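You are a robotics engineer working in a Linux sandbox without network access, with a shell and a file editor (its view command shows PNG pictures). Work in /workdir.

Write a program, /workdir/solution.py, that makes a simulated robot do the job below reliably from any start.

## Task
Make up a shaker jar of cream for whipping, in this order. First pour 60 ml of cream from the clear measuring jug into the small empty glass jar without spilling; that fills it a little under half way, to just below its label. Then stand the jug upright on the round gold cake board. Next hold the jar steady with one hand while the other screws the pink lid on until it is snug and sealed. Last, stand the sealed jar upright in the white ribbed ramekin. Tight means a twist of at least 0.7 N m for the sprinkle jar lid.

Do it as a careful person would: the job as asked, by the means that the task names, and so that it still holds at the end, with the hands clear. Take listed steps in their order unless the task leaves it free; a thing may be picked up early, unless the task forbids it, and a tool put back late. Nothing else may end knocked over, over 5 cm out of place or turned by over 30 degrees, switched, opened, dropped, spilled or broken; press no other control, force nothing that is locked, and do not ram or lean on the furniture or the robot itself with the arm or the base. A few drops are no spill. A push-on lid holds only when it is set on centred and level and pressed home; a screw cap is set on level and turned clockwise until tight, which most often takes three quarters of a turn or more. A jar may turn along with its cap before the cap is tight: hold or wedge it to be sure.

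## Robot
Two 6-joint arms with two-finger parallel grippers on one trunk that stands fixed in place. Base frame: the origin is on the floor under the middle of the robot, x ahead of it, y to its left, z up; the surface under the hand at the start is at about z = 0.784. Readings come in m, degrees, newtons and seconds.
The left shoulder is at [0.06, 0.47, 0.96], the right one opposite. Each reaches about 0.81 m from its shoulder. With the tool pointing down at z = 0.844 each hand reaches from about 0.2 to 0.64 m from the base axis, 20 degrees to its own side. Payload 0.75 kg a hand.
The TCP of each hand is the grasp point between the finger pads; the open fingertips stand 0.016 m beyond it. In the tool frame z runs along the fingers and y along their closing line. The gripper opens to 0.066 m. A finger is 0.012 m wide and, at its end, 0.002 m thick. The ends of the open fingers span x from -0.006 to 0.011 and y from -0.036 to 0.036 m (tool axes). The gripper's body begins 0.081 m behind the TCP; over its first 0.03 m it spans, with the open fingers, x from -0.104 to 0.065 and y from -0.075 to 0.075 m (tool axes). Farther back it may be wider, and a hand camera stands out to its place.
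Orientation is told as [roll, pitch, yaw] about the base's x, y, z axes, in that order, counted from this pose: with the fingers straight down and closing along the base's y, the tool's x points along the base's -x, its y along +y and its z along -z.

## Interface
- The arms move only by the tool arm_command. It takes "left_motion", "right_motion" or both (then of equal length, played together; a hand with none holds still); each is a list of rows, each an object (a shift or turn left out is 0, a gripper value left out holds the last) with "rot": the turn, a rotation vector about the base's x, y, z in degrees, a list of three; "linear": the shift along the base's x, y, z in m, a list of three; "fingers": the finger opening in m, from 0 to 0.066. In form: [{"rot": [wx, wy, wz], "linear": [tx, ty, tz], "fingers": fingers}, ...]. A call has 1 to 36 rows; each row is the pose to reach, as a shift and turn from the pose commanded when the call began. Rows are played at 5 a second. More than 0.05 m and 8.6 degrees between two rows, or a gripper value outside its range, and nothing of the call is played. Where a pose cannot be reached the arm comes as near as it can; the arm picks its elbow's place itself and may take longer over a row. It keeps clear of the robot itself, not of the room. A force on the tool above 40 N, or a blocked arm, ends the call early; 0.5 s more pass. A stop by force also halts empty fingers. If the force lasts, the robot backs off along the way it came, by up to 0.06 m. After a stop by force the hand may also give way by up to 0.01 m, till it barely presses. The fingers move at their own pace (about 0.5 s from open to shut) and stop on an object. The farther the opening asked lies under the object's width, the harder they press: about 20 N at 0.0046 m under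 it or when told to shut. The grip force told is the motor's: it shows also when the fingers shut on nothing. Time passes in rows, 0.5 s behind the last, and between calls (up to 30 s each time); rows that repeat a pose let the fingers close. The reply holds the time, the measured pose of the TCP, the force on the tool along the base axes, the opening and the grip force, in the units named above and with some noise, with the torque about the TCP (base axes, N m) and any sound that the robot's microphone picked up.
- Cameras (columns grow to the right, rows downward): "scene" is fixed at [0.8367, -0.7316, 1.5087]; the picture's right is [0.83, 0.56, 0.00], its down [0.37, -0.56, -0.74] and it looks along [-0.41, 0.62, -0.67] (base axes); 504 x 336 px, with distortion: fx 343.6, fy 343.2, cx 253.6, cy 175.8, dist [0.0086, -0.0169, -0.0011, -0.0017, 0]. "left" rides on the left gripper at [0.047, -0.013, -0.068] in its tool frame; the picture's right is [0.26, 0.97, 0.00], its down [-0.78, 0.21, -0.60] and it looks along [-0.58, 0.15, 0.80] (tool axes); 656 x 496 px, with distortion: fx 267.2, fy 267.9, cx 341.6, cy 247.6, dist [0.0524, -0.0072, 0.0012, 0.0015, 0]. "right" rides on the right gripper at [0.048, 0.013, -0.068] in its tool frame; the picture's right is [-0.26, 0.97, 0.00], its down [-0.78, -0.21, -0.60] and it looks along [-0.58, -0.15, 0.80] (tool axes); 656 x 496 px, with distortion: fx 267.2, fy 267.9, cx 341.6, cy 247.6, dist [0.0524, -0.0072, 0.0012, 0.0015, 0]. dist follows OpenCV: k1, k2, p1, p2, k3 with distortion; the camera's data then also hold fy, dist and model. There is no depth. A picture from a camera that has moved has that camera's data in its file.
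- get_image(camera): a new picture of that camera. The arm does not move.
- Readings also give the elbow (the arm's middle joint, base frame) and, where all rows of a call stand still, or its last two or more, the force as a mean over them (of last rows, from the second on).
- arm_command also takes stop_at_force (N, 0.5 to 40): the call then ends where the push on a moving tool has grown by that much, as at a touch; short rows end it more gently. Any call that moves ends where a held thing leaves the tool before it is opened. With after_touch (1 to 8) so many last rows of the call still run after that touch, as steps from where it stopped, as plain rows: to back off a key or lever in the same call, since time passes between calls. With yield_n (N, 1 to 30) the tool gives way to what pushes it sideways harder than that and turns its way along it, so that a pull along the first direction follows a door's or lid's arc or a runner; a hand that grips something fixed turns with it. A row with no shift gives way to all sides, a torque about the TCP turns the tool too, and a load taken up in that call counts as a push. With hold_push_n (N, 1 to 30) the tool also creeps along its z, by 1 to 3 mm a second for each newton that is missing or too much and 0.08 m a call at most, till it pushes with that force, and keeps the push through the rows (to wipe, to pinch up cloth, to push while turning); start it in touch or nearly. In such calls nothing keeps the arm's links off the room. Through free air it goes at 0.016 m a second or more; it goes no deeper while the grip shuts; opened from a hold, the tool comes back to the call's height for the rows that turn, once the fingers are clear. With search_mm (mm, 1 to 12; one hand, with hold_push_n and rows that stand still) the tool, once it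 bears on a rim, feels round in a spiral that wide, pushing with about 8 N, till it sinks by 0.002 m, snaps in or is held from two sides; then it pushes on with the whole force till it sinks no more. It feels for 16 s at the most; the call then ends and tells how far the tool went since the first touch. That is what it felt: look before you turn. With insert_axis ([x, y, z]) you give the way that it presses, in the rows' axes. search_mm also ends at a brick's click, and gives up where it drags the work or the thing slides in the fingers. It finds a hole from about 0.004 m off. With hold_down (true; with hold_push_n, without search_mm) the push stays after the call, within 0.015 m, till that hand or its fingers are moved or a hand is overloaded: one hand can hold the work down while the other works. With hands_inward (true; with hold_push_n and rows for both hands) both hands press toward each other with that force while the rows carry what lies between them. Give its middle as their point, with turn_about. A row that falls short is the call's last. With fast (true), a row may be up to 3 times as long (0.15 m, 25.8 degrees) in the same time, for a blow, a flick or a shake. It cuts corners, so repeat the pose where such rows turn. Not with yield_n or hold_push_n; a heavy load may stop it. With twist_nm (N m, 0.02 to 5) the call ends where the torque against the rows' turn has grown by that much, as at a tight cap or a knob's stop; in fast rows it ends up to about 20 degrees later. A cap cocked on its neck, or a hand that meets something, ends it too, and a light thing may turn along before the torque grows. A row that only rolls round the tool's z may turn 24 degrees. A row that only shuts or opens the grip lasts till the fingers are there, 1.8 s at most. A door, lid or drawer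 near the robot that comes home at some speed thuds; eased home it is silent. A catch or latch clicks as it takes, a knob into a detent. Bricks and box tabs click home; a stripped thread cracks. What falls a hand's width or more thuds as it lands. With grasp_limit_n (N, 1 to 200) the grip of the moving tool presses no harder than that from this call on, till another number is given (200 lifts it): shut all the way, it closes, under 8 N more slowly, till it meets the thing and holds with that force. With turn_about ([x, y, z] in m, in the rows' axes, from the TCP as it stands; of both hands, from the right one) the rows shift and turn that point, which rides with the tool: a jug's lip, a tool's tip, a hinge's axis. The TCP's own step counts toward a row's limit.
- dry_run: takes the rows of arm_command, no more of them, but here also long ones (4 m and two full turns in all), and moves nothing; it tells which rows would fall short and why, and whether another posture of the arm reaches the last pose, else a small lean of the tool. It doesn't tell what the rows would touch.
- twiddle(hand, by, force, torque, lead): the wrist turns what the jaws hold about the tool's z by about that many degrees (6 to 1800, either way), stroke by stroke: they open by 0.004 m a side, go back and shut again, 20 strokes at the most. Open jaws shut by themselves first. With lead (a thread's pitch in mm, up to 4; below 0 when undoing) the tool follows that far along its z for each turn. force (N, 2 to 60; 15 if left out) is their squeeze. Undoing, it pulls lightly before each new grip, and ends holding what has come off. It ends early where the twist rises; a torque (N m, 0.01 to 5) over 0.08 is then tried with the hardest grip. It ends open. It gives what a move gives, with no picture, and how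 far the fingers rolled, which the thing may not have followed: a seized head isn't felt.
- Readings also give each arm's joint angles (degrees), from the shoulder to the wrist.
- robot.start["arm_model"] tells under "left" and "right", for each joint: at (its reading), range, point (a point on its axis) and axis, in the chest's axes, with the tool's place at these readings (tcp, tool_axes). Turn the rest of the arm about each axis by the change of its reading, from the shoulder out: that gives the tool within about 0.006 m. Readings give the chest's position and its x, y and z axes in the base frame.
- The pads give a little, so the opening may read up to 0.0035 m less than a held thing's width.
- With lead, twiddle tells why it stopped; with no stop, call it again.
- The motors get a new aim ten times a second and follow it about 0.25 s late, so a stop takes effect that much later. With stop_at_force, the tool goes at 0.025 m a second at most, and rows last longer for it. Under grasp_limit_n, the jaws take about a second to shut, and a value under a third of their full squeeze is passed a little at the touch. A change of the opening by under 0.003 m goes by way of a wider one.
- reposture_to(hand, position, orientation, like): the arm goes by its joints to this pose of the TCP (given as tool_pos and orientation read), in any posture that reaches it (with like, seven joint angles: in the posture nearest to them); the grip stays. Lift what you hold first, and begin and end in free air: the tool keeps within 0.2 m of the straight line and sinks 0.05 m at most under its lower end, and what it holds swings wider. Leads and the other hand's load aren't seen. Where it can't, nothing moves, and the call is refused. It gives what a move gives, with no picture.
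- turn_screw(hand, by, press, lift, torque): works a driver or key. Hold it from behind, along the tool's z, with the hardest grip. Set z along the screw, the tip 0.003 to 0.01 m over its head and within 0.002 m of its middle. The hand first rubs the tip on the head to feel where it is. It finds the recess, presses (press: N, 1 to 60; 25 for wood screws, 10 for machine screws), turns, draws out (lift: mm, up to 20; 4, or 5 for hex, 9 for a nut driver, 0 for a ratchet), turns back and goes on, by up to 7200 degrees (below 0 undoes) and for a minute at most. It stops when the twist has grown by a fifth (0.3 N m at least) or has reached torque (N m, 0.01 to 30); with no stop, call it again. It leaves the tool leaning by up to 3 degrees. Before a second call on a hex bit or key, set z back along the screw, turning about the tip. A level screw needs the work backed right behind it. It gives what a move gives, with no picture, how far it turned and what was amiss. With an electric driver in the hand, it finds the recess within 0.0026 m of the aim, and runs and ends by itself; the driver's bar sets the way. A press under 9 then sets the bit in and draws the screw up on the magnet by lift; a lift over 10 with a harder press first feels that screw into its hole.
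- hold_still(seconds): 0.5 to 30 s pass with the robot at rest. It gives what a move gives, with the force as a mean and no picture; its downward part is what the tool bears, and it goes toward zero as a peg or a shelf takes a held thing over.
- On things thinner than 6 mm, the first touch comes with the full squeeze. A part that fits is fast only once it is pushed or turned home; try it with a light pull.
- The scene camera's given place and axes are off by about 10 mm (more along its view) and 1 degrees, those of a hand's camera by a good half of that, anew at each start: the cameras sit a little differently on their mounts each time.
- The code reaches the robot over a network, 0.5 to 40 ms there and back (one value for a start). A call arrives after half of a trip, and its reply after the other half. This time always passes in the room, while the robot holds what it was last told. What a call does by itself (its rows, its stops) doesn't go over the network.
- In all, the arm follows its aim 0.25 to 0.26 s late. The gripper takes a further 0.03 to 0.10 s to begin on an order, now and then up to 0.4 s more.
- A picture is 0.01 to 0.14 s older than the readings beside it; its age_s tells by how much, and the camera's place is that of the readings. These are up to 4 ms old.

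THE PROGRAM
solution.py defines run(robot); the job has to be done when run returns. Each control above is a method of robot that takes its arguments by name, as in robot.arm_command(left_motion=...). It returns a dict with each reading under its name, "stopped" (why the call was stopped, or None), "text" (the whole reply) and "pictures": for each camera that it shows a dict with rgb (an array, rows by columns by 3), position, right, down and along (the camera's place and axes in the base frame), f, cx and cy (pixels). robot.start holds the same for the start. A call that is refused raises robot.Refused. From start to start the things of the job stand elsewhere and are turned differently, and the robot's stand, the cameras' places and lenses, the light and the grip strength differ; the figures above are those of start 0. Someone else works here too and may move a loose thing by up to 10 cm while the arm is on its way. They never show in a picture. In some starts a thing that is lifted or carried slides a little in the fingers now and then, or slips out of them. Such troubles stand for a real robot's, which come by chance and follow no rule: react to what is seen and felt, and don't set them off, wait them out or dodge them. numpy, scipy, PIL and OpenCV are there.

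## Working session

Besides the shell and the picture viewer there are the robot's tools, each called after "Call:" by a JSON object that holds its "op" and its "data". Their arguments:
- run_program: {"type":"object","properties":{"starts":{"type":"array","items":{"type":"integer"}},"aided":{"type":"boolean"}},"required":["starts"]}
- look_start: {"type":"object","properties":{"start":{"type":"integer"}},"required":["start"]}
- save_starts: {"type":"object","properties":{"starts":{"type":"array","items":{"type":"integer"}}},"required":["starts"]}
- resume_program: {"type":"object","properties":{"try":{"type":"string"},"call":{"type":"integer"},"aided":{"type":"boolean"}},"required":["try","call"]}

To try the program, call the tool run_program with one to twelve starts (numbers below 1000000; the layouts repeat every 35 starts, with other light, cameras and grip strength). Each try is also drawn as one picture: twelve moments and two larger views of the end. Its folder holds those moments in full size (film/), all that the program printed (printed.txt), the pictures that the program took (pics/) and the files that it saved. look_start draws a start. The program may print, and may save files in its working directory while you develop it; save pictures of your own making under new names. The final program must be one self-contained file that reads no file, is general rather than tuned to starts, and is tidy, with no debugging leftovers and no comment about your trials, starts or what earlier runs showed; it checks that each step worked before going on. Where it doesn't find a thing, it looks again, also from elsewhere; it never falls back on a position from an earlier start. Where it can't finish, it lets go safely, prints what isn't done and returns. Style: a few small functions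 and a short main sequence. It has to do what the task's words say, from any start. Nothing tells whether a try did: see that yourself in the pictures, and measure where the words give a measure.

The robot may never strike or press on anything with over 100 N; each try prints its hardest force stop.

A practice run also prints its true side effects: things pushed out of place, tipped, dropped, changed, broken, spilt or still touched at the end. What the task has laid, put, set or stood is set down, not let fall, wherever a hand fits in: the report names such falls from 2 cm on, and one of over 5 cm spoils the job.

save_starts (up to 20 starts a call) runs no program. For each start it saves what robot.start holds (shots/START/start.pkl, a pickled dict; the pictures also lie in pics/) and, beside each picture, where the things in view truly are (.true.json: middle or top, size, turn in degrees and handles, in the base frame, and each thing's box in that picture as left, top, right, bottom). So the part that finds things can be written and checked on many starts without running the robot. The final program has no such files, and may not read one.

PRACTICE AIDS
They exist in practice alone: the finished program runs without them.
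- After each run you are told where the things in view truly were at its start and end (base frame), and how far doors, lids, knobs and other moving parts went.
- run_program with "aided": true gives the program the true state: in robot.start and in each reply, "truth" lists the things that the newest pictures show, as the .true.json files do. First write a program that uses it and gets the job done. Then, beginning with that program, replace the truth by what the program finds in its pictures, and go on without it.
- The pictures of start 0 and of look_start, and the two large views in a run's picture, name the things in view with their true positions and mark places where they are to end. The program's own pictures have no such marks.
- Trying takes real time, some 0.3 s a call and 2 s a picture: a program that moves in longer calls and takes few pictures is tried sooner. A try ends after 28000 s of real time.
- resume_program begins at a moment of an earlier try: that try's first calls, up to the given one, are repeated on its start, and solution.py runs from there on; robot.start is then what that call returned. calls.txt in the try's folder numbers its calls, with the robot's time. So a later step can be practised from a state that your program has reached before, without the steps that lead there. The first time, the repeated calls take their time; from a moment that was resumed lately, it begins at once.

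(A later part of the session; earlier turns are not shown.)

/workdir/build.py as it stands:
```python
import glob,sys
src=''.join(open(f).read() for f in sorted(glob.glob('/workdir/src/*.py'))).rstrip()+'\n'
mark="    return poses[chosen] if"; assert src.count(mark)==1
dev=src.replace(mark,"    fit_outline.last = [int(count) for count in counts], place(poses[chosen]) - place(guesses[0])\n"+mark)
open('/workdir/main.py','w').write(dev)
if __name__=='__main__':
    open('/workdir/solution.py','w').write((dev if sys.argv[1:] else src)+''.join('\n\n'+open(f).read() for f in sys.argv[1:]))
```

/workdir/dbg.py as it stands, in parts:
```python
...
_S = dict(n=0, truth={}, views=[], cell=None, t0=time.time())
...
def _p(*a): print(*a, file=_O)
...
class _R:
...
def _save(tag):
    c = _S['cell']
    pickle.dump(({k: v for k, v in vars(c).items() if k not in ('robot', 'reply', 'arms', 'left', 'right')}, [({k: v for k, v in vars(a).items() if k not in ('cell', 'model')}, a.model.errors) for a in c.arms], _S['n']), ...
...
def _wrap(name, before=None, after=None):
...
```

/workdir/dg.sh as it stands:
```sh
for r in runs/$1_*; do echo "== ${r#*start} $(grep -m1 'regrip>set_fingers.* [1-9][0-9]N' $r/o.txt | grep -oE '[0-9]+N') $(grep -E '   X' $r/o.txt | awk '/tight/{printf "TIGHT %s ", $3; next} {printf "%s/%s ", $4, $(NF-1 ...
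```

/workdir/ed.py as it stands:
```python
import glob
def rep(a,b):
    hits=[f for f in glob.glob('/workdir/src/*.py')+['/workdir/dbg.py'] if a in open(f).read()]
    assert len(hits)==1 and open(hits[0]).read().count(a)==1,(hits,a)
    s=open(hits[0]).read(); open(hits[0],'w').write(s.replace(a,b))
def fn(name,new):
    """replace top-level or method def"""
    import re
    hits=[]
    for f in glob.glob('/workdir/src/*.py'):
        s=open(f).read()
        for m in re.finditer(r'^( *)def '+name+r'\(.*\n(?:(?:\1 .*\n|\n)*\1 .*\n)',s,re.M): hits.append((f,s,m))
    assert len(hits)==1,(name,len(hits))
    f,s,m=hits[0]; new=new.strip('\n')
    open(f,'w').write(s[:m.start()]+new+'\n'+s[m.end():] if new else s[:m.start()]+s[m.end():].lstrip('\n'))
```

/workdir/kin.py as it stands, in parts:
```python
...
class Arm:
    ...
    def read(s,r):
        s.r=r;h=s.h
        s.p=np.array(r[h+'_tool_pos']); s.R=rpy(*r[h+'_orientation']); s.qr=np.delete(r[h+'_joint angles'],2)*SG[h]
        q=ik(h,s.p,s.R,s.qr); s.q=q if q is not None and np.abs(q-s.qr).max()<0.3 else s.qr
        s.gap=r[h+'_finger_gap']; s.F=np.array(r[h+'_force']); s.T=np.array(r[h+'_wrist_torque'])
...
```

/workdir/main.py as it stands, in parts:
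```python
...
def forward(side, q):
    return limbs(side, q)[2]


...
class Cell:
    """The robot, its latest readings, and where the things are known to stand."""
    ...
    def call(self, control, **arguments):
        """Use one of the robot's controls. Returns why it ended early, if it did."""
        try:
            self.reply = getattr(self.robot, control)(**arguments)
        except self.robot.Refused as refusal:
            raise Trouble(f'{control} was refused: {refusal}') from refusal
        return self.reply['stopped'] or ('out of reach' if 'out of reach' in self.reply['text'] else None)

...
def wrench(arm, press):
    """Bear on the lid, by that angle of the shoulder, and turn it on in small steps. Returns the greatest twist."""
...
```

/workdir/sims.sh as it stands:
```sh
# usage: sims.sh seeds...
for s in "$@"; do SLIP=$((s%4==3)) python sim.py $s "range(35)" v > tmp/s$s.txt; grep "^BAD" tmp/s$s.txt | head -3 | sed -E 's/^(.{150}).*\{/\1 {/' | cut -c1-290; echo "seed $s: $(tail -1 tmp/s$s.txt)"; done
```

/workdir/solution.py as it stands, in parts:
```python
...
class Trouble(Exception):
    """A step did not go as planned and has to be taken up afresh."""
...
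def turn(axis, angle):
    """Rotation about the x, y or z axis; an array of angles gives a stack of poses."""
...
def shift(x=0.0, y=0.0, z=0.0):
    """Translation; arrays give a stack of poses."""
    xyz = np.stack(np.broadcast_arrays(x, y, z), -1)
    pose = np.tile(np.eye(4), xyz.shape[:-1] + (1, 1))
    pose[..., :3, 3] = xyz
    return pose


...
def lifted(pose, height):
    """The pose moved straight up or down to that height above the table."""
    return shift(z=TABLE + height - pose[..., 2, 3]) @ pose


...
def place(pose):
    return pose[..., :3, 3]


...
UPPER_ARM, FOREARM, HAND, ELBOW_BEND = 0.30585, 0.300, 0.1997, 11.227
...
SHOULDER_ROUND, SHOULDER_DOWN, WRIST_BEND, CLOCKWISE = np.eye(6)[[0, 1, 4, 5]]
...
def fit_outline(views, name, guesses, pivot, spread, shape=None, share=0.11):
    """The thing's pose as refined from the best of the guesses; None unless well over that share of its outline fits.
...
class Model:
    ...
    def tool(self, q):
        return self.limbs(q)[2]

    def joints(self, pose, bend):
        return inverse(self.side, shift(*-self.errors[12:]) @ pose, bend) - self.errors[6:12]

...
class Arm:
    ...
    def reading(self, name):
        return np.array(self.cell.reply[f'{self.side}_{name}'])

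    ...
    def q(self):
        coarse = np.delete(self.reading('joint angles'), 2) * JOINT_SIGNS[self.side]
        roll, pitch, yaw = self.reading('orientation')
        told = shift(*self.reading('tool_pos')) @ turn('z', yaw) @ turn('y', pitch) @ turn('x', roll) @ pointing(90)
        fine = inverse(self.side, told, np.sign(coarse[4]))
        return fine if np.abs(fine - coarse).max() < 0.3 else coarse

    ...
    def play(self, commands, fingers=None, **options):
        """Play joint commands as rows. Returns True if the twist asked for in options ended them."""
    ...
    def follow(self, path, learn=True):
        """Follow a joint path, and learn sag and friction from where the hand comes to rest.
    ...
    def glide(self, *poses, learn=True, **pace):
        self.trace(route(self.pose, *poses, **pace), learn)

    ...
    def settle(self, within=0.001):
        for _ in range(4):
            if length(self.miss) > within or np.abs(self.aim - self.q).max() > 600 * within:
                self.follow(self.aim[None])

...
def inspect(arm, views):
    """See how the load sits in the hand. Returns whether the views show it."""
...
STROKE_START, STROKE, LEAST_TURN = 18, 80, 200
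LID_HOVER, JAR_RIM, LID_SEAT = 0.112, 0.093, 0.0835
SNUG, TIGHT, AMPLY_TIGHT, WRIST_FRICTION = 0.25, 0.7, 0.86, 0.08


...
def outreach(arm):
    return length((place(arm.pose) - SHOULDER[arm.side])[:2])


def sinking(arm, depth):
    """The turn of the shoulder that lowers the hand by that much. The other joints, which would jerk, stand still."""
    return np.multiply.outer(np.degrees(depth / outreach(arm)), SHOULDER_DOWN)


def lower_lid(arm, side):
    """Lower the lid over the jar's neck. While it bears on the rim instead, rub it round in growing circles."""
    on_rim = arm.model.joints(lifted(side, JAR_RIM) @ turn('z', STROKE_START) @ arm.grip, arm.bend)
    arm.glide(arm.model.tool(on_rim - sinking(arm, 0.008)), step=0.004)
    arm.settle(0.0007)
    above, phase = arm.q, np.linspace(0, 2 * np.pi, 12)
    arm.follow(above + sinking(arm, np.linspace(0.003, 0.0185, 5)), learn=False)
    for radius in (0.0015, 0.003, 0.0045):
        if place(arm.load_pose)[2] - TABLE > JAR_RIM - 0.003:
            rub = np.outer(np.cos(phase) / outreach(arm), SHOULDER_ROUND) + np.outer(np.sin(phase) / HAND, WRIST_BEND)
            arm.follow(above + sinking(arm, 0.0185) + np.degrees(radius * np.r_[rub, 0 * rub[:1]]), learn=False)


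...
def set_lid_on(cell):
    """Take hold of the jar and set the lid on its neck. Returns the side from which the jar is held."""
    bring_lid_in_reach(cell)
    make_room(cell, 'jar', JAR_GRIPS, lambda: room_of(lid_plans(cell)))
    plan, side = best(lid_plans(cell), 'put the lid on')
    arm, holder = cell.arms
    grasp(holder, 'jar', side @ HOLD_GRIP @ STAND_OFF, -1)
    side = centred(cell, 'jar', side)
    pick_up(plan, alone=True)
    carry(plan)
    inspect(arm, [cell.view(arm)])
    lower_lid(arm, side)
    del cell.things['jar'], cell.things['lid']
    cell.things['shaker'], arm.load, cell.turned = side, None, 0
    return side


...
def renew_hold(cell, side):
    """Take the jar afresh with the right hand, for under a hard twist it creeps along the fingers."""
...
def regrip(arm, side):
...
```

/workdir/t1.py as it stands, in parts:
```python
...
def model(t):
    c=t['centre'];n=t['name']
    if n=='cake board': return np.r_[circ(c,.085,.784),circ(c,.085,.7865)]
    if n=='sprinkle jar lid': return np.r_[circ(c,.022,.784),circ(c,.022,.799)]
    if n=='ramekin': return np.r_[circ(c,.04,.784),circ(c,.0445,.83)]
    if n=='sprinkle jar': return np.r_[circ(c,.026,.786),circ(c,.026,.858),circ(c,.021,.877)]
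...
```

```bash
cd /workdir && cat > e1.py <<'E'
from ed import *
fn('lower_lid','''
def lid_gap(arm, side):
    """How far the lid's lower edge is above the jar's rim."""
    return (place(arm.load_pose) - place(side))[2] - JAR_RIM


def lower_lid(arm, side):
    """Lower the lid over the jar's neck. While it bears on the rim instead, rub it round and turn it to and fro."""
    goal = arm.model.joints(side @ shift(z=JAR_RIM) @ turn('z', STROKE_START) @ arm.grip, arm.bend)
    arm.glide(arm.model.tool(goal - sinking(arm, 0.008)), step=0.004)
    arm.settle(0.0007)
    on_rim, phase = arm.q + sinking(arm, lid_gap(arm, side)), np.linspace(0, 2 * np.pi, 25)[:, None]
    arm.follow(on_rim + sinking(arm, np.linspace(-0.005, 0.0105, 5)), learn=False)
    pressing = on_rim + sinking(arm, 0.0075) + arm.friction * SHOULDER_DOWN + 24 * np.sin(phase)**2 * CLOCKWISE
    rub = np.degrees(np.cos(phase) / outreach(arm) * SHOULDER_ROUND + np.sin(phase) / HAND * WRIST_BEND)
    for radius in (0.001, 0.002, 0.0035):
        if lid_gap(arm, side) > -0.005:
            arm.follow(pressing + radius * rub, learn=False)


def fit_lid(cell, side):
    """Aim the lid by a picture that shows both it and the jar, and lower it. If it stays on the rim, aim afresh."""
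    arm = cell.left
    for _ in range(3):
        view = cell.view(arm)
        inspect(arm, [view])
        seen = fit_outline([view], 'jar', side, side, UNDER_LID)
        jar = side if seen is None else seen
        lower_lid(arm, jar)
        side = lifted(jar, 0)
        if lid_gap(arm, jar) < -0.003:
            return side
        arm.glide(lifted(arm.load_pose, LID_HOVER) @ arm.grip, step=0.004)
    raise Trouble('the lid does not go onto the neck')
''')
rep('''    inspect(arm, [cell.view(arm)])
    lower_lid(arm, side)
    del''','''    side = fit_lid(cell, side)
    del''')
rep('''LID_HOVER, JAR_RIM, LID_SEAT = 0.112, 0.093, 0.0835
''','''LID_HOVER, JAR_RIM, LID_SEAT = 0.112, 0.093, 0.0835
UNDER_LID = np.array([0, 0, 0, 0.01, 0.01, 0.0025])
''')
E
python e1.py; rm -f tmp/resume.txt
cat >> dbg.py <<'E'
def _ll(r, arm, side):
    t = _S['truth']
    if 'lid' in t: _p(f'   LOWER gap {lid_gap(arm, side) * 1000:.1f} true', (np.subtract(t['lid'][:3], t['jar'][:3]) * 1000).round() - (0, 0, 54), t['lid'][4], t['jar'][4])
_wrap('lower_lid', after=_ll)
E
cat > exp.py <<'E'
def _st():
    t = _S['truth']; return f"rel {(t['jar'][3] - t['lid'][3] - _S['rel0'] + 20) % 360 - 20:.0f} jar {t['jar'][3]:.0f} t{t['jar'][4]} lid {t['lid'][3]:.0f}"
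_tighten = tighten
def tighten(cell, side):
    cell.side = side; _save('tighten'); arm = cell.left
    for press, nm, step in ((2, .72, 8), (2, .8, 8), (2, .9, 8), (3.5, .8, 8), (3.5, .9, 8), (3.5, 1.0, 8), (3.5, .8, 2), (3.5, .9, 2), (0, .72, 8)):
        side = renew_hold(cell, side)
        regrip(arm, side)
        arm.play([arm.command + press * SHOULDER_DOWN])
        a, q6 = _st(), arm.q[5]
        r = arm.play(arm.command + np.outer(np.arange(step, 33, step), CLOCKWISE), twist_nm=nm)
        _p('RESULT', press, nm, step, r, f'dq {arm.q[5] - q6:.0f}', arm.reading('wrist_torque')[2], arm.reading('force'), a, '->', _st())
        if not r: arm.play([arm.command - press * SHOULDER_DOWN - 2 * CLOCKWISE])
    return 0.9
E
python build.py dbg.py exp.py && python -c "import ast;ast.parse(open('solution.py').read())" && bash sims.sh 0; python build.py dbg.py exp.py
```

```text
seed 0: 35 of 35
```

Call:
{"op": "run_program", "data": {"starts": [0,13,115], "aided": true}}

```text
start 0: the program ran to its end; ended at 899 s after 659 calls; force stops 0; side effects: none; picture: runs/040_start0/film.png
truly, at the start (base frame, m): measuring jug middle [0.352, -0.231, 0.856], turned 57.0 degrees; sprinkle jar middle [0.542, -0.04, 0.83], turned 31.0 degrees; cake board middle [0.677, -0.231, 0.785], turned -110.0 degrees; ramekin middle [0.612, 0.192, 0.807], turned 134.0 degrees; sprinkle jar lid middle [0.462, 0.15, 0.791], turned -90.0 degrees; bundled apron middle [0.368, 0.452, 0.844], turned -82.0 degrees
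truly, at the end (base frame, m): measuring jug middle [0.676, -0.244, 0.859], turned -75.0 degrees; sprinkle jar middle [0.61, 0.194, 0.838], turned -55.0 degrees; cake board middle [0.677, -0.231, 0.785], turned -110.0 degrees; ramekin middle [0.612, 0.192, 0.807], turned 134.0 degrees; bundled apron middle [0.368, 0.452, 0.844], turned -82.0 degrees; bundled apron middle [0.37, 0.465, 0.806], turned -90.0 degrees
Done: about 61 ml of cream, sealed with 0.90 N m.

start 13: the program ran to its end; ended at 867 s after 662 calls; force stops 0; side effects: none; picture: runs/040_start13/film.png
truly, at the start (base frame, m): measuring jug middle [0.31, -0.177, 0.856], turned 46.0 degrees; sprinkle jar middle [0.267, 0.002, 0.83], turned 146.0 degrees; cake board middle [0.595, -0.225, 0.785], turned 17.0 degrees; ramekin middle [0.607, 0.156, 0.807], turned -47.0 degrees; sprinkle jar lid middle [0.4, 0.115, 0.791], turned -90.0 degrees
truly, at the end (base frame, m): measuring jug middle [0.599, -0.236, 0.859], turned -56.0 degrees; sprinkle jar middle [0.594, 0.152, 0.838], turned 34.0 degrees; cake board middle [0.595, -0.225, 0.785], turned 17.0 degrees; ramekin middle [0.606, 0.156, 0.807], turned -47.0 degrees; bundled apron middle [0.368, 0.452, 0.844], turned -82.0 degrees; bundled apron middle [0.37, 0.465, 0.806], turned -90.0 degrees
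Done: about 59 ml of cream, sealed with 0.90 N m.

start 115: the program ran to its end; ended at 956 s after 709 calls; force stops 0; side effects: none; picture: runs/040_start115/film.png
truly, at the start (base frame, m): measuring jug middle [0.295, -0.352, 0.856], turned 80.0 degrees; sprinkle jar middle [0.421, -0.123, 0.83], turned 82.0 degrees; cake board middle [0.679, -0.28, 0.785], turned -23.0 degrees; ramekin middle [0.517, -0.051, 0.807], turned -94.0 degrees; bundled apron middle [0.368, 0.352, 0.844], turned -82.0 degrees; bundled apron middle [0.37, 0.365, 0.806], turned -90.0 degrees; sprinkle jar lid middle [0.4, -0.011, 0.791], turned -90.0 degrees
truly, at the end (base frame, m): measuring jug middle [0.681, -0.295, 0.859], turned -74.0 degrees; sprinkle jar middle [0.516, -0.051, 0.838], turned -167.0 degrees; cake board middle [0.679, -0.28, 0.785], turned -23.0 degrees; ramekin middle [0.517, -0.051, 0.807], turned -94.0 degrees; bundled apron middle [0.368, 0.352, 0.844], turned -82.0 degrees; bundled apron middle [0.37, 0.365, 0.806], turned -90.0 degrees
Done: about 59 ml of cream, sealed with 0.90 N m.
```

```bash
cd /workdir; bash dg.sh 040; for r in runs/040_*; do echo $r; grep -E "LOWER|RESULT" $r/o.txt; grep -E "lower_lid rows" $r/o.txt | sed -E 's/.*rows/rows/' | cut -c1-200; ls $r | grep tighten; done
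```

```text
== 0 20N 0/1 79/1 158/1 238/1 281/0 296/0 296/0 296/0 295/0 295/0 295/0 296/0 296/0  LEV 34.3 35.8 37.8 37.8  n28
== 115 23N 0/0 80/0 159/0 239/0 257/1 270/0 270/0 270/0 270/0 270/0 271/0 270/0 271/0  LEV 35.5 36.3 37.3 37.0  n28
== 13 22N 0/1 79/0 158/0 239/0 257/0 270/0 269/0 269/1 270/0 269/1 269/0 270/0 269/0  LEV 33.8 35.5 36.8 36.8  n31
runs/040_start0
   LOWER gap -8.4 true [ 1.  1. -8.] 1 1
RESULT 2 0.72 8 False dq 29 0.55 [-10.3   7.8   5.6] rel 281 jar 43 t0 lid 2 -> rel 295 jar 28 t0 lid -27
RESULT 2 0.8 8 False dq 29 0.72 [-13.3  11.2   3.1] rel 296 jar 29 t0 lid -27 -> rel 296 jar 2 t0 lid -54
RESULT 2 0.9 8 False dq 29 0.61 [-9.4  7.3  4.2] rel 295 jar 1 t0 lid -54 -> rel 296 jar -22 t0 lid -78
RESULT 3.5 0.8 8 False dq 29 0.75 [-14.3  11.7  12.5] rel 296 jar -22 t0 lid -78 -> rel 296 jar -45 t0 lid -101
RESULT 3.5 0.9 8 False dq 29 0.7 [-5.2  2.1 17.3] rel 295 jar -45 t0 lid -100 -> rel 296 jar -69 t0 lid -125
RESULT 3.5 1.0 8 False dq 30 0.52 [-0.8 -4.5 20.5] rel 295 jar -69 t0 lid -124 -> rel 296 jar -71 t1 lid -127
RESULT 3.5 0.8 2 False dq 30 0.62 [-5.5 -0.8 16.1] rel 295 jar -71 t0 lid -126 -> rel 296 jar -71 t1 lid -127
RESULT 3.5 0.9 2 False dq 30 0.52 [-2.6 -1.5 17.1] rel 296 jar -70 t0 lid -126 -> rel 295 jar -72 t0 lid -127
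RESULT 0 0.72 8 False dq 30 0.51 [-4.3  0.5 -0.4] rel 296 jar -71 t0 lid -127 -> rel 296 jar -100 t2 lid -156
rows 8 p [422.   51.6 111. ] q6 -105 gap 42.4 20N tz -0.01 ~lid(421.1,51.2,102.2 y55.4 t0.2) jar(419,51,46 y41 t0) lid(420,50,100 y-65 t1)  
rows 28 p [425.1  52.8 110.8] q6 -105 gap 42.4 20N tz -0.04 ~lid(424.2,52.4,102.0 y55.3 t0.2) lid(424,51,100 y-65 t1)  
rows 28 p [419.   48.1 102.8] q6 -105 gap 42.1 19N tz -0.05 ~lid(418.0,47.7,94.0 y55.2 t0.6) jar(417,46,46 y49 t1) lid(418,47,92 y-71 t1)  
state_433_tighten.pkl
runs/040_start115
   LOWER gap -8.9 true [ 0.  0. -7.] 0 0
RESULT 2 0.72 8 False dq 29 0.71 [-10.1  17.    3.2] rel 257 jar 94 t0 lid 37 -> rel 270 jar 83 t0 lid 13
RESULT 2 0.8 8 False dq 30 0.58 [-4.7  3.5  5.6] rel 270 jar 83 t0 lid 13 -> rel 271 jar 55 t0 lid -16
RESULT 2 0.9 8 False dq 30 0.67 [-2.8 -1.2  9.3] rel 270 jar 55 t0 lid -15 -> rel 271 jar 34 t0 lid -37
RESULT 3.5 0.8 8 False dq 29 0.7 [-2.8  1.6 15.3] rel 271 jar 34 t0 lid -37 -> rel 271 jar 8 t0 lid -63
RESULT 3.5 0.9 8 False dq 30 0.58 [  6.8 -18.6  20.8] rel 270 jar 10 t0 lid -60 -> rel 270 jar -18 t0 lid -88
RESULT 3.5 1.0 8 False dq 29 0.73 [-2.8 -1.8 15.1] rel 270 jar -18 t0 lid -88 -> rel 271 jar -39 t0 lid -110
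RESULT 3.5 0.8 2 False dq 29 0.73 [-3.6 -0.3 15.8] rel 271 jar -39 t0 lid -110 -> rel 271 jar -68 t0 lid -139
RESULT 3.5 0.9 2 False dq 30 0.57 [  5.5 -20.2  20.4] rel 270 jar -68 t0 lid -138 -> rel 271 jar -92 t0 lid -163
RESULT 0 0.72 8 False dq 30 0.43 [ 2.3 -9.8 -0.6] rel 271 jar -92 t0 lid -163 -> rel 271 jar -122 t2 lid 167
rows 8 p [299.8  -9.2 100.6] q6 -156 gap 41.8 24N tz -0.04 ~lid(299.5,-9.1,93.1 y92.6 t0.5) lid(298,-7,93 y-61 t0)  
state_493_tighten.pkl
runs/040_start13
   LOWER gap -8.2 true [ 0.  0. -8.] 1 1
RESULT 2 0.72 8 False dq 29 0.72 [-7.7 12.3  6.8] rel 257 jar 150 t0 lid 1 -> rel 269 jar 148 t0 lid -13
RESULT 2 0.8 8 False dq 29 0.57 [-9.2 13.   4.1] rel 270 jar 149 t0 lid -13 -> rel 269 jar 124 t0 lid -37
RESULT 2 0.9 8 False dq 30 0.52 [-7.9  8.   5.2] rel 269 jar 124 t0 lid -37 -> rel 270 jar 95 t1 lid -67
RESULT 3.5 0.8 8 False dq 30 0.58 [ 3.7 -8.1 18. ] rel 269 jar 94 t1 lid -67 -> rel 270 jar 74 t0 lid -88
RESULT 3.5 0.9 8 False dq 29 0.62 [ 1.8 -7.8 16.2] rel 270 jar 74 t0 lid -88 -> rel 269 jar 53 t0 lid -108
RESULT 3.5 1.0 8 False dq 30 0.59 [-4.8  8.8 13.8] rel 269 jar 53 t1 lid -108 -> rel 269 jar 35 t0 lid -126
RESULT 3.5 0.8 2 False dq 29 0.59 [-0.5  0.7 13.8] rel 270 jar 36 t0 lid -126 -> rel 269 jar 28 t0 lid -133
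RESULT 3.5 0.9 2 False dq 29 0.68 [  8.1 -22.7  22. ] rel 270 jar 29 t0 lid -133 -> rel 270 jar 3 t0 lid -159
RESULT 0 0.72 8 False dq 30 0.55 [-5.7 12.2 -0.9] rel 269 jar 3 t0 lid -158 -> rel 270 jar -26 t3 lid 172
rows 8 p [297.4  -5.  101.7] q6 -158 gap 42.9 22N tz 0.04 ~lid(296.3,-5.2,93.5 y93.1 t0.7) jar(296,-5,47 y150 t1) lid(296,-5,93 y-102 t1)  
state_440_tighten.pkl
```

```bash
cd /workdir; sed -n '/STEP seat_jar/,$p' runs/040_start13/o.txt | grep -vE "jump|tour|park|^[0-9]+ None" | cut -c1-230 | sed 's/seat_jar>stand>transfer>//' | head -70
```

```text
STEP seat_jar real 2158s
   PLAN shaker left +1 ['SHAKER3'] [273.6 -40.7]->[605.7 156.3] turn 60 h75 r20
596 771.3 l pick_up>grasp>set_fingers rows 2 p [362.9 471.3 394.7] q6 2 gap 65.8 0N tz 0.01    
598 775.3 r pick_up>grasp>watch>travel>swing rows 8 p [ 291.4 -106.6  183.4] q6 -53 gap 65.6 0N tz -0.09    
600 779.1 l pick_up>grasp>come_down>travel>swing rows 6 p [318.2   2.7 211.6] q6 112 gap 65.8 0N tz 0.25    
   FIT shaker [92, 92] [ 0.5 -1.4 -0.3] ~shaker(274.1,-42.2,46.2 y-0.0 t0.0)
602 780.5 l pick_up>grasp>come_down>swing rows 4 p [318.   -0.9 201.9] q6 110 gap 65.8 0N tz 0.06    
   FIT shaker [92, 92] [ 0.5 -1.2 -0.3] ~shaker(274.1,-42.0,46.2 y-0.0 t0.0)
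604 781.9 l pick_up>grasp>come_down>swing rows 4 p [317.3   0.8 182.8] q6 110 gap 65.8 0N tz -0.20    
   FIT shaker [92, 92] [ 0.4 -1.2 -0.3] ~shaker(274.0,-42.0,46.2 y0.0 t0.0)
606 783.3 l pick_up>grasp>come_down>swing rows 4 p [317.3   0.8 162.8] q6 110 gap 65.8 0N tz -0.16    
   FIT shaker [90, 90] [ 0.4 -1.2 -0.3] ~shaker(274.0,-42.0,46.2 y-0.0 t0.0)
608 784.7 l pick_up>grasp>come_down>swing rows 4 p [317.8   1.3 146.4] q6 109 gap 65.8 0N tz 0.24    
   FIT shaker [90, 90] [ 0.5 -1.3 -0.2] ~shaker(274.1,-42.1,46.3 y-0.0 t0.0)
610 786.0 l pick_up>grasp>come_down>swing rows 4 p [317.6   1.3 131.8] q6 110 gap 65.8 0N tz -0.28    
   FIT shaker [91, 91] [ 0.5 -1.3 -0.2] ~shaker(274.1,-42.0,46.3 y0.0 t0.0)
612 787.8 l pick_up>grasp>glide rows 6 p [297.6 -19.  110.9] q6 110 gap 65.8 0N tz 0.27    
613 789.2 l pick_up>grasp>settle rows 4 p [298.1 -17.7 110.4] q6 111 gap 65.8 0N tz 0.21    
   FIT shaker [88, 88] [ 0.5 -1.1 -0.3] ~shaker(274.1,-41.8,46.2 y0.0 t0.0)
615 791.5 l pick_up>grasp>glide rows 9 p [278.4 -36.8  92.4] q6 111 gap 65.8 0N tz 0.22    
616 793.4 l pick_up>grasp>set_fingers rows 2 p [278.1 -36.8  92.6] q6 111 gap 42.0 22N tz -0.15  jar(274,-41,46 y-26 t1) lid(273,-41,89 y172 t1)  
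617 795.5 l pick_up>glide rows 8 p [277.4 -35.9 105.8] q6 109 gap 42.0 22N tz -0.17 ~shaker(273.9,-39.1,61.3 y-134.9 t0.3) jar(273,-40,59 y-26 t0) lid(273,-40,102 y172 t0)  
618 796.8 l pick_up>settle rows 4 p [277.6 -36.8 109.5] q6 109 gap 42.0 22N tz -0.21 ~shaker(274.2,-40.4,65.0 y-134.8 t0.2) jar(273,-41,63 y-26 t1) lid(273,-41,105 y172 t1)  
621 798.9  pick_up>views_of>view  lid(272,-40,105 y172 t1)  
   FIT shaker [88, 86, 21, 90] [-0.2  0.6 -2.5] ~shaker(273.0,-40.3,62.2 y-134.9 t1.1)
623 801.5 r watch>travel>swing rows 8 p [ 285.8 -115.5  267.3] q6 -53 gap 65.6 0N tz -0.12  jar(272,-41,63 y-26 t1)  
625 806.0 r watch>travel>swing rows 6 p [567.1  10.7 196.9] q6 -98 gap 65.6 0N tz -0.01    
   FIT ramekin [88, 88] [-0.1 -0.   0.6] ~ramekin(605.6,156.3,23.6 y0.0 t0.0)
   PLAN shaker left +1 ['SHAKER3'] [273.6 -40.7]->[605.7 156.3] turn 60 h75 r20
627 813.8 l carry rows 36 p [585.4 148.8 169.6] q6 89 gap 42.0 22N tz -0.26 ~shaker(586.1,142.5,122.8 y-78.6 t0.3) jar(586,143,122 y30 t1) lid(585,143,165 y-131 t1)  
628 815.9 l carry rows 8 p [602.9 162.  130.8] q6 92 gap 42.0 22N tz 0.31 ~shaker(603.6,155.8,84.0 y-74.9 t0.3) jar(603,156,84 y34 t0) lid(603,156,126 y-128 t0)  
631 818.0  views_of>view  lid(603,156,127 y-128 t0)  
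   FIT shaker [92, 47, 20, 96] [ 0.5 -1.1  0.9] ~shaker(603.6,156.3,85.3 y-74.9 t1.7)
   FIT ramekin [57, 56] [ 0.  -0.7  0.7] ~ramekin(605.7,155.6,23.7 y-0.0 t0.0)
633 820.1 l put_down>glide rows 7 p [606.3 160.2 113.9] q6 91 gap 42.0 22N tz -0.20 ~shaker(606.4,155.7,67.7 y-75.3 t0.3) jar(606,155,66 y33 t1) lid(606,154,109 y-128 t1)  
634 821.5 l put_down>settle rows 4 p [604.5 161.  108.9] q6 91 gap 42.0 21N tz -0.14 ~shaker(604.5,156.9,62.7 y-75.0 t0.3) jar(604,157,61 y33 t2) lid(604,155,104 y-128 t2)  
635 823.0 l put_down>settle rows 4 p [605.7 160.4 112. ] q6 91 gap 42.0 22N tz 0.28 ~shaker(605.9,156.2,65.8 y-75.1 t0.2) jar(606,156,64 y33 t1) lid(606,155,107 y-128 t1)  
636 825.3 l put_down>glide rows 9 p [605.9 160.6 101.8] q6 93 gap 42.0 22N tz 0.27 ~shaker(606.4,156.2,55.6 y-74.7 t0.4) jar(606,156,54 y34 t1) lid(606,155,97 y-128 t1)  
637 826.9 l put_down>let_go>set_fingers rows 2 p [605.9 160.6 101.8] q6 93 gap 66.0 0N tz 0.21  jar(594,152,54 y34 t0) ramekin(606,156,23 y-47 t0) lid(595,152,97 y-127 t0)  
638 829.4 l put_down>let_go>draw_back rows 10 p [589.3 213.5 140.9] q6 96 gap 66.0 0N tz -0.03  lid(594,152,97 y-127 t0)  
STEP look_around real 2350s
   FIT board [400, 400] [-0.8 -3.9  0. ] ~board(595.5,-225.1,0.0 y0.0 t0.0)
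   FIT ramekin [383, 383] [-1.1 -0.3  0. ] ~ramekin(604.6,156.0,23.0 y0.0 t0.0)
   FIT jug [239, 251] [-5.2 -0.2  0. ] ~jug(603.6,-224.4,74.5 y0.0 t0.0)
   FIT shaker [472, 476] [-3.2  2.9  0. ] ~shaker(593.5,153.2,57.5 y0.0 t0.0)
   STOCK ~board(595.5,-225.1,0.0 y0.0 t0.0) ~ramekin(604.6,156.0,23.0 y0.0 t0.0) ~jug(597.3,-236.4,74.5 y-55.0 t0.0) ~shaker(593.5,153.2,57.5 y0.0 t0.0) 
   TRUE jug(599,-236,75 y-56 t0) jar(594,152,54 y34 t0) board(595,-225,1 y17 t0) ramekin(606,156,23 y-47 t0) lid(594,152,97 y-127 t0) cup(680,15,22 y-90 t0)
END 662 real 2420s {'jug': (0.599, -0.236, 0.859, -56.0, 0), 'jar': (0.594, 0.152, 0.838, 34.0, 0), 'board': (0.595, -0.225, 0.785, 17.0, 0), 'ramekin': (0.606, 0.156, 0.807, -47.0, 0), 'lid': (0.594, 0.152, 0.881, -127.0, 0), 'cu
```

```bash
cd /workdir && cat > t62.py <<'E'
import glob,re,numpy as np
for k in sorted(glob.glob('runs/0[34]*/o.txt')):
    t={};out=[];plan=''
    for l in open(k):
        if l.startswith('   PLAN'): plan=l.split()[4]
        if not l[:1].isdigit() and t: continue
        old=dict(t)
        for nm,x,y,z,tl in re.findall(r'(?:^| )(jar|lid|jug)\((-?\d+),(-?\d+),(-?\d+) y-?\d+ t(\d+)',l): t[nm]=np.array([x,y,z,tl],int)
        if 'let_go' in l and ('set_fingers' in l or 'draw_back' in l):
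            d={n:t[n]-old[n] for n in old if np.abs(t[n]-old[n]).max()>2}
            if d or ('seat_jar' in l and 'set_fingers' in l): out.append(f"{l.split()[3].split('>')[0]}:{l.split()[3].split('>')[-1][:4]} {plan} {d}".replace('array',''))
    print(k[5:-6],*out,sep=' | ')
E
python t62.py | cut -c1-250
```

```text
030_start12
030_start13 | park_jug:set_ [] {'jug': ([-3,  5,  0,  0])} | seat_jar:set_ ['SHAKER3'] {}
030_start18 | park_jug:set_ [] {'jug': ([-4,  9, -3, -6])}
030_start19 | park_jug:set_ [] {'jug': ([-3,  6, -1, -3])} | seat_jar:set_ ['SHAKER1'] {}
030_start25 | seat_jar:set_ ['SHAKER3'] {}
030_start30 | seat_jar:set_ ['SHAKER2'] {'jar': ([11, -3,  0, -1]), 'lid': ([10, -3,  0, -1])}
030_start4 | seat_jar:set_ ['SHAKER1'] {'jar': ([-1,  2, -1, -3]), 'lid': ([-1,  4,  0, -3])}
030_start7 | park_jug:set_ [] {'jug': ([-1, 10, -3, -7])} | seat_jar:set_ ['SHAKER1'] {}
031_start10 | park_jug:set_ [] {'jug': ([-1,  5, -2, -4])} | seat_jar:set_ ['SHAKER3'] {}
031_start12 | pour_cream:set_ ['JAR0'] {'jar': ([-3,  2, -1, -4])} | seat_jar:set_ ['SHAKER3'] {'jar': ([-10,  -4,  -1,  -2]), 'lid': ([-10,  -3,   0,  -2])}
031_start14 | park_jug:set_ [] {'jug': ([ 0,  3, -2, -4])} | seat_jar:set_ ['SHAKER3'] {}
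031_start15 | pour_cream:set_ ['JUG2'] {'jug': ([-6,  2, -2, -4])} | park_jug:set_ [] {'jug': ([ 1,  4, -1, -3])} | seat_jar:set_ ['SHAKER3'] {}
031_start39 | pour_cream:set_ ['JUG3'] {'jug': ([-3,  1, -1, -2])} | seat_jar:set_ ['SHAKER1'] {}
031_start5 | pour_cream:set_ ['JUG2'] {'jug': ([-3,  0, -1, -2])} | park_jug:set_ [] {'jug': ([ 2,  3, -1, -1])} | seat_jar:set_ ['SHAKER2'] {}
031_start53 | park_jug:set_ [] {'jug': ([15,  2, -5, -5])}
031_start9 | park_jug:set_ [] {'jug': ([ 0,  4, -2, -4])} | seat_jar:set_ ['SHAKER3'] {'jar': ([ 0,  2, -1, -3]), 'lid': ([-1,  4,  0, -3])}
032_start17 | seat_jar:set_ ['SHAKER3'] {'jar': ([ 2, -5, -2, -5]), 'lid': ([ 4, -8, -1, -5])}
032_start20 | seat_jar:set_ ['SHAKER2'] {}
032_start21 | seat_jar:set_ ['SHAKER3'] {}
032_start23 | seat_jar:set_ ['SHAKER2'] {}
032_start24 | pour_cream:set_ ['JAR0'] {'jar': ([ 3,  0, -1, -3])} | seat_jar:set_ ['SHAKER3'] {'jar': ([11, -7,  0,  0]), 'lid': ([10, -6,  0,  0])}
032_start26 | seat_jar:set_ ['SHAKER2'] {}
032_start28 | seat_jar:set_ ['SHAKER3'] {}
032_start53 | seat_jar:set_ ['SHAKER3'] {}
033_start21
034_start24
035_start29 | park_jug:set_ [] {'jug': ([ 4,  2, -2, -3])} | seat_jar:set_ ['SHAKER3'] {}
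035_start31 | pour_cream:set_ ['JUG2'] {'jug': ([-6,  1, -2, -3])} | seat_jar:set_ ['SHAKER2'] {'lid': ([ 3,  2,  0, -2])}
035_start32 | pour_cream:set_ ['JUG2'] {'jug': ([-3,  1, -1, -2])} | park_jug:set_ [] {'jug': ([ 1,  3,  0, -1])} | seat_jar:set_ ['SHAKER3'] {}
035_start33 | park_jug:set_ [] {'jug': ([11,  0, -3, -4])} | seat_jar:set_ ['SHAKER1'] {}
035_start36 | park_jug:set_ [] {'jug': ([ 4,  5, -2, -3])} | clear_hands:set_ ['LID0'] {'jar': ([-3,  2,  0,  0]), 'lid': ([-3,  2,  0,  0])} | seat_jar:set_ ['SHAKER3'] {'jar': ([ 5,  1, -2, -6]), 'lid': ([ 9,  1, -1, -6])}
035_start37 | pour_cream:set_ ['JUG2'] {'jug': ([-4, -1, -2, -3])} | seat_jar:set_ ['SHAKER0'] {'jar': ([-2,  1, -1, -3]), 'lid': ([-4,  1,  0, -3])}
035_start38 | seat_jar:set_ ['SHAKER3'] {'lid': ([ 2, -3,  0, -2])}
035_start51 | seat_jar:set_ ['SHAKER3'] {}
037_start112 | seat_jar:set_ ['SHAKER1'] {}
037_start115 | pour_cream:set_ ['LID1'] {'lid': ([ 1, -1, -1, -3])} | seat_jar:set_ ['SHAKER3'] {}
037_start127 | park_jug:set_ [] {'jug': ([ 3,  6, -2, -3])} | seat_jar:set_ ['SHAKER3'] {}
038_start115
039_start115
040_start0 | clear_hands:set_ ['LID0'] {'lid': ([-3, -1,  0, -2])} | seat_jar:set_ ['SHAKER3'] {}
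040_start115 | pour_cream:set_ ['LID1'] {'lid': ([ 0, -1, -1, -3])} | clear_hands:set_ ['LID0'] {'lid': ([-1, -3,  0, -2])} | seat_jar:set_ ['SHAKER3'] {}
040_start13 | park_jug:set_ [] {'jug': ([-3,  2, -1, -3])} | clear_hands:set_ ['LID0'] {'jar': ([-1, -2, -1, -4]), 'lid': ([-2, -5, -1, -4])} | seat_jar:set_ ['SHAKER3'] {'jar': ([-12,  -4,   0,  -1]), 'lid': ([-11,  -3,   0,  -1])}
```

```bash
cd /workdir && cat > exp.py <<'E'
def _st():
    t = _S['truth']; return f"rel {(t['jar'][3] - t['lid'][3]) % 360:.0f} jar {t['jar'][3]:.0f} t{t['jar'][4]}"
def _roll(arm, step, total, nm):
    axis = forward('left', arm.command)[:3, 2]
    rows = [{'rot': (axis * a).tolist()} for a in np.arange(step, total + .1, step)]
    r = arm.cell.call('arm_command', left_motion=rows, twist_nm=nm)
    arm.command = arm.command + len(rows) * step * CLOCKWISE
    if r: arm.aim, arm.command = arm.q, arm.q + arm.sag
    return r
def run(robot):
    cell = Cell(_R(robot)); arm, side = cell.left, cell.side
    for press, hold, step, total in ((3, 0, 4, 28), (3, 0, 23, 46), (2.5, 0, 23, 46), (1.5, 0, 23, 46), (2.5, 0, 4, 28), (2.5, 3, 4, 28), (2.5, 3, 23, 46)):
        fails = 0
        for nm in (.55, .62, .7, .78, .86, 1.0):
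            side = renew_hold(cell, side)
            regrip(arm, side)
            if hold: cell.right.play([cell.right.command + hold * SHOULDER_DOWN])
            arm.play([arm.command + press * SHOULDER_DOWN])
            a, q6 = _st(), arm.q[5]
            r = _roll(arm, step, total, nm)
            _p('RESULT', press, hold, step, nm, bool(r), f'dq {arm.q[5] - q6:.0f}', arm.reading('wrist_torque')[2], arm.reading('force')[2], a, '->', _st(), (r or '')[:80])
            if hold: cell.right.play([cell.right.command - hold * SHOULDER_DOWN])
            if not r:
                arm.play([arm.command - press * SHOULDER_DOWN - 2 * CLOCKWISE]); fails += 1
                if fails > 1: break
    for press in (3, 3.5, 2.5, 4, 3):
        side = renew_hold(cell, side)
        regrip(arm, side)
        _p('RESULT wrench', press, wrench(arm, press))
E
echo /workdir/runs/040_start0/state_433_tighten.pkl > tmp/resume.txt; python build.py dbg.py exp.py
```

```text
(no output)
```

Call:
{"op": "resume_program", "data": {"try": "040_start0", "call": 433, "aided": true}}

```text
start 0: the program crashed; ended at 786 s after 157 calls; force stops 0; side effects: bead jar is still touched; picture: runs/041_start0/film.png
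truly, at the start (base frame, m): measuring jug middle [0.352, -0.231, 0.856], turned 57.0 degrees; sprinkle jar middle [0.542, -0.04, 0.83], turned 31.0 degrees; cake board middle [0.677, -0.231, 0.785], turned -110.0 degrees; ramekin middle [0.612, 0.192, 0.807], turned 134.0 degrees; sprinkle jar lid middle [0.462, 0.15, 0.791], turned -90.0 degrees; bundled apron middle [0.368, 0.452, 0.844], turned -82.0 degrees
truly, at the end (base frame, m): measuring jug middle [0.676, -0.244, 0.859], turned -75.0 degrees; sprinkle jar middle [0.374, 0.005, 0.832], turned -146.0 degrees; cake board middle [0.677, -0.231, 0.785], turned -110.0 degrees; ramekin middle [0.612, 0.192, 0.807], turned 134.0 degrees; sprinkle jar lid middle [0.378, 0.009, 0.874], turned 158.0 degrees; candle cup middle [0.742, 0.05, 0.806], turned -90.0 degrees; bundled apron middle [0.368, 0.452, 0.844], turned -82.0 degrees
Traceback (most recent call last):
  File "solution.py", line 1787, in run
    regrip(arm, side)
    ~~~~~~^^^^^^^^^^^
  File "solution.py", line 1722, in _g
    r = f(*a, **k)
  File "solution.py", line 1566, in regrip
    arm.glide(stroke_start(side), swing=6)
    ~~~~~~~~~^^^^^^^^^^^^^^^^^^^^^^^^^^^^^
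  File "solution.py", line 638, in glide
    self.trace(route(self.pose, *poses, **pace), learn)
    ~~~~~~~~~~^^^^^^^^^^^^^^^^^^^^^^^^^^^^^^^^^^^^^^^^^
  File "solution.py", line 635, in trace
    self.follow(path, learn)
    ~~~~~~~~~~~^^^^^^^^^^^^^
  File "solution.py", line 1738, in _follow
    d = dict(side=s.side, q0=s.q, path=np.array(path), sag=s.sag.copy(), fr=s.friction.copy(), load=s.load, tag=_stack()); r = _fo(s, path, *a, **k); d.update(q=s.q, n=_S['n']); _S['follow'].append(d); return r
                                                                                                                               ~~~^^^^^^^^^^^^^^^^^^
  File "solution.py", line 617, in follow
    self.play([*commands, commands[-1], commands[-1], path[-1] + self.sag])
    ~~~~~~~~~^^^^^^^^^^^^^^^^^^^^^^^^^^^^^^^^^^^^^^^^^^^^^^^^^^^^^^^^^^^^^^
  File "solution.py", line 607, in play
    raise Trouble(stopped)
<run_path>.Trouble: stopped in row 10 (left hand): the arm was blocked (hand on the other arm); the commanded pose is now the measured one
```

```bash
cd /workdir; grep -E "RESULT|TROUBLE" runs/041_start0/o.txt | cut -c1-170
```

```text
RESULT 3 0 4 0.55 True dq 19 -0.44 -1.1 rel 40 jar 43 t1 -> rel 56 jar 43 t0 stopped in row 7 (left hand): the torque grew by the amount asked; the commanded
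RESULT 3 0 4 0.62 True dq 24 -0.29 -0.1 rel 56 jar 43 t0 -> rel 56 jar 41 t0 stopped in row 7 (left hand): the torque grew by the amount asked; the commanded
RESULT 3 0 4 0.7 False dq 25 0.76 16.3 rel 55 jar 40 t1 -> rel 56 jar 16 t0 
RESULT 3 0 4 0.78 False dq 25 0.57 13.7 rel 56 jar 16 t0 -> rel 55 jar -10 t0 
RESULT 3 0 23 0.55 True dq 14 -0.5 5.3 rel 55 jar -10 t0 -> rel 54 jar -24 t2 stopped in row 2 (left hand): the torque grew by the amount asked; the commanded
RESULT 3 0 23 0.62 True dq 42 -0.05 0.0 rel 54 jar -23 t0 -> rel 55 jar -52 t0 stopped in row 2 (left hand): the torque grew by the amount asked; the commanded
RESULT 3 0 23 0.7 False dq 43 0.69 12.6 rel 55 jar -51 t0 -> rel 56 jar -78 t0 
RESULT 3 0 23 0.78 False dq 42 0.81 8.7 rel 55 jar -78 t0 -> rel 56 jar -109 t0 
RESULT 2.5 0 23 0.55 True dq 42 0.04 -1.8 rel 55 jar -109 t1 -> rel 55 jar -136 t0 stopped in row 2 (left hand): the torque grew by the amount asked; the commanded
RESULT 2.5 0 23 0.62 False dq 42 0.71 10.3 rel 56 jar -135 t0 -> rel 55 jar -154 t0 
TROUBLE stopped in row 10 (left hand): the arm was blocked (hand on the other arm); the commanded pose is now the measured one @ regrip>glide
```

```bash
cd /workdir && grep -vE "^[0-9]+ None|settle" runs/041_start0/o.txt | tail -42 | cut -c1-190
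```

```text
541 722.1 r renew_hold>set_fingers rows 2 p [389.7  15.7  59.2] q6 -17 gap 50.0 20N tz -0.02  jar(389,17,46 y-78 t0) lid(389,17,89 y-133 t0)  
542 723.1 l regrip>set_fingers rows 2 p [395.3  19.5  98.2] q6 -66 gap 59.7 0N tz 0.03    
543 725.8 l regrip>glide rows 11 p [389.2  20.1  97.2] q6 -110 gap 59.7 0N tz 0.03  lid(388,17,89 y-133 t0)  
548 732.3 l regrip>set_fingers rows 2 p [389.8  19.1  99.1] q6 -110 gap 42.9 20N tz 0.01  jar(388,17,46 y-78 t1) lid(388,17,89 y-133 t1)  
   X regrip rel 15 [ 0.  0. 43.] 1 1
549 733.0 l  rows 1 p [389.8  18.8  98.9] q6 -110 gap 42.9 20N tz -0.02  jar(388,17,46 y-78 t0)  
550 734.5 l  rows 2 p [385.8  12.2  97.3] q6 -68 gap 42.1 19N tz 0.81  jar(383,10,46 y-109 t0) lid(383,10,89 y-165 t0)  
RESULT 3 0 23 0.78 False dq 42 0.81 8.7 rel 55 jar -78 t0 -> rel 56 jar -109 t0 
551 735.2 l  rows 1 p [385.7  12.4  97.4] q6 -68 gap 42.1 19N tz 0.44  jar(383,11,46 y-109 t0)  
552 736.8 l renew_hold>set_fingers rows 2 p [385.5  12.9  97.2] q6 -68 gap 59.7 0N tz 0.02  jar(383,10,46 y-109 t0)  
553 737.9 r renew_hold>set_fingers rows 2 p [390.5  15.1  59.8] q6 -17 gap 65.9 0N tz -0.19    
   FIT shaker [83, 78] [-0.6 -0.   0. ] ~shaker(383.8,12.4,46.5 y0.0 t0.0)
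556 741.0 r renew_hold>glide rows 7 p [381.    9.6  57.6] q6 -17 gap 65.9 0N tz -0.12    
557 742.1 r renew_hold>set_fingers rows 2 p [381.4   9.4  57.7] q6 -17 gap 50.5 20N tz -0.05  jar(382,12,46 y-109 t1) lid(382,12,89 y-164 t1)  
558 743.0 l regrip>set_fingers rows 2 p [385.5  12.8  97.3] q6 -68 gap 60.2 0N tz 0.00    
559 745.8 l regrip>glide rows 11 p [382.6  13.4  98.9] q6 -111 gap 60.2 0N tz 0.03    
564 753.0 l regrip>set_fingers rows 2 p [383.2  13.3  99.7] q6 -111 gap 42.9 20N tz -0.03    
   X regrip rel 15 [ 0.  0. 43.] 1 1
565 753.7 l  rows 1 p [383.2  13.1  99.6] q6 -111 gap 42.9 20N tz -0.06    
566 755.2 l  rows 2 p [378.2   7.2  98. ] q6 -69 gap 42.1 18N tz 0.04  jar(375,6,46 y-136 t0) lid(375,5,89 y169 t0) stopped in row 2 (left hand): the torque grew by the amount asked; the com
RESULT 2.5 0 23 0.55 True dq 42 0.04 -1.8 rel 55 jar -109 t1 -> rel 55 jar -136 t0 stopped in row 2 (left hand): the torque grew by the amount asked; the commanded
567 756.3 l renew_hold>set_fingers rows 2 p [378.1   7.1  98. ] q6 -69 gap 60.2 0N tz 0.00    
568 757.5 r renew_hold>set_fingers rows 2 p [382.9   9.6  58. ] q6 -16 gap 65.9 0N tz 0.14  lid(375,6,89 y169 t0)  
   FIT shaker [83, 82] [-2.  -1.4  0. ] ~shaker(375.7,8.1,46.5 y0.0 t0.0)
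571 760.5 r renew_hold>glide rows 7 p [374.9   5.2  54.8] q6 -16 gap 65.9 0N tz -0.08    
572 761.6 r renew_hold>set_fingers rows 2 p [374.4   5.7  54.9] q6 -16 gap 50.0 20N tz 0.00  jar(374,7,46 y-135 t0) lid(373,8,89 y169 t0)  
573 762.6 l regrip>set_fingers rows 2 p [378.    7.1  98.1] q6 -69 gap 60.2 0N tz 0.01    
574 765.3 l regrip>glide rows 11 p [375.2   8.1  97. ] q6 -111 gap 60.2 0N tz 0.04  lid(374,7,89 y169 t0)  
579 772.3 l regrip>set_fingers rows 2 p [374.8  10.2  91. ] q6 -112 gap 42.7 20N tz -0.01  jar(373,8,46 y-135 t0) lid(373,8,89 y169 t0)  
   X regrip rel 16 [ 0.  0. 43.] 0 0
580 773.3 l  rows 1 p [374.9   9.8  90.9] q6 -112 gap 42.7 20N tz -0.01    
581 774.3 l  rows 2 p [370.5   4.9  88.8] q6 -69 gap 42.4 19N tz 0.71  jar(370,4,46 y-154 t0) lid(370,4,89 y151 t0)  
RESULT 2.5 0 23 0.62 False dq 42 0.71 10.3 rel 56 jar -135 t0 -> rel 55 jar -154 t0 
582 775.0 l  rows 1 p [370.    5.6  89.1] q6 -69 gap 42.1 19N tz 0.18    
583 777.0 l renew_hold>set_fingers rows 2 p [370.    6.   89.2] q6 -69 gap 59.7 0N tz 0.02  jar(370,4,46 y-154 t1) lid(371,4,89 y151 t1)  
584 778.2 r renew_hold>set_fingers rows 2 p [375.2   5.4  55.3] q6 -16 gap 65.6 0N tz 0.09  jar(370,4,46 y-154 t0) lid(370,4,89 y151 t0)  
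   FIT shaker [67, 66] [-2.1 -1.9  0. ] ~shaker(370.6,6.2,46.5 y0.0 t0.0)
587 781.0 r renew_hold>glide rows 6 p [367.9   2.9  58.6] q6 -16 gap 65.6 0N tz -0.04    
588 782.2 r renew_hold>set_fingers rows 2 p [369.6   1.8  58.8] q6 -16 gap 50.0 21N tz -0.15  jar(371,4,46 y-154 t0) lid(371,3,89 y151 t0)  
589 783.1 l regrip>set_fingers rows 2 p [369.7   6.6  88.9] q6 -69 gap 59.7 0N tz 0.02  lid(371,4,89 y151 t0)  
590 785.5 l regrip>glide rows 11 p [366.2  10.8  86.1] q6 -101 gap 65.9 12N tz -0.14  jar(374,5,48 y-146 t7) lid(378,9,90 y158 t7) stopped in row 10 (left hand): the arm was blocked (hand on
TROUBLE stopped in row 10 (left hand): the arm was blocked (hand on the other arm); the commanded pose is now the measured one @ regrip>glide
```

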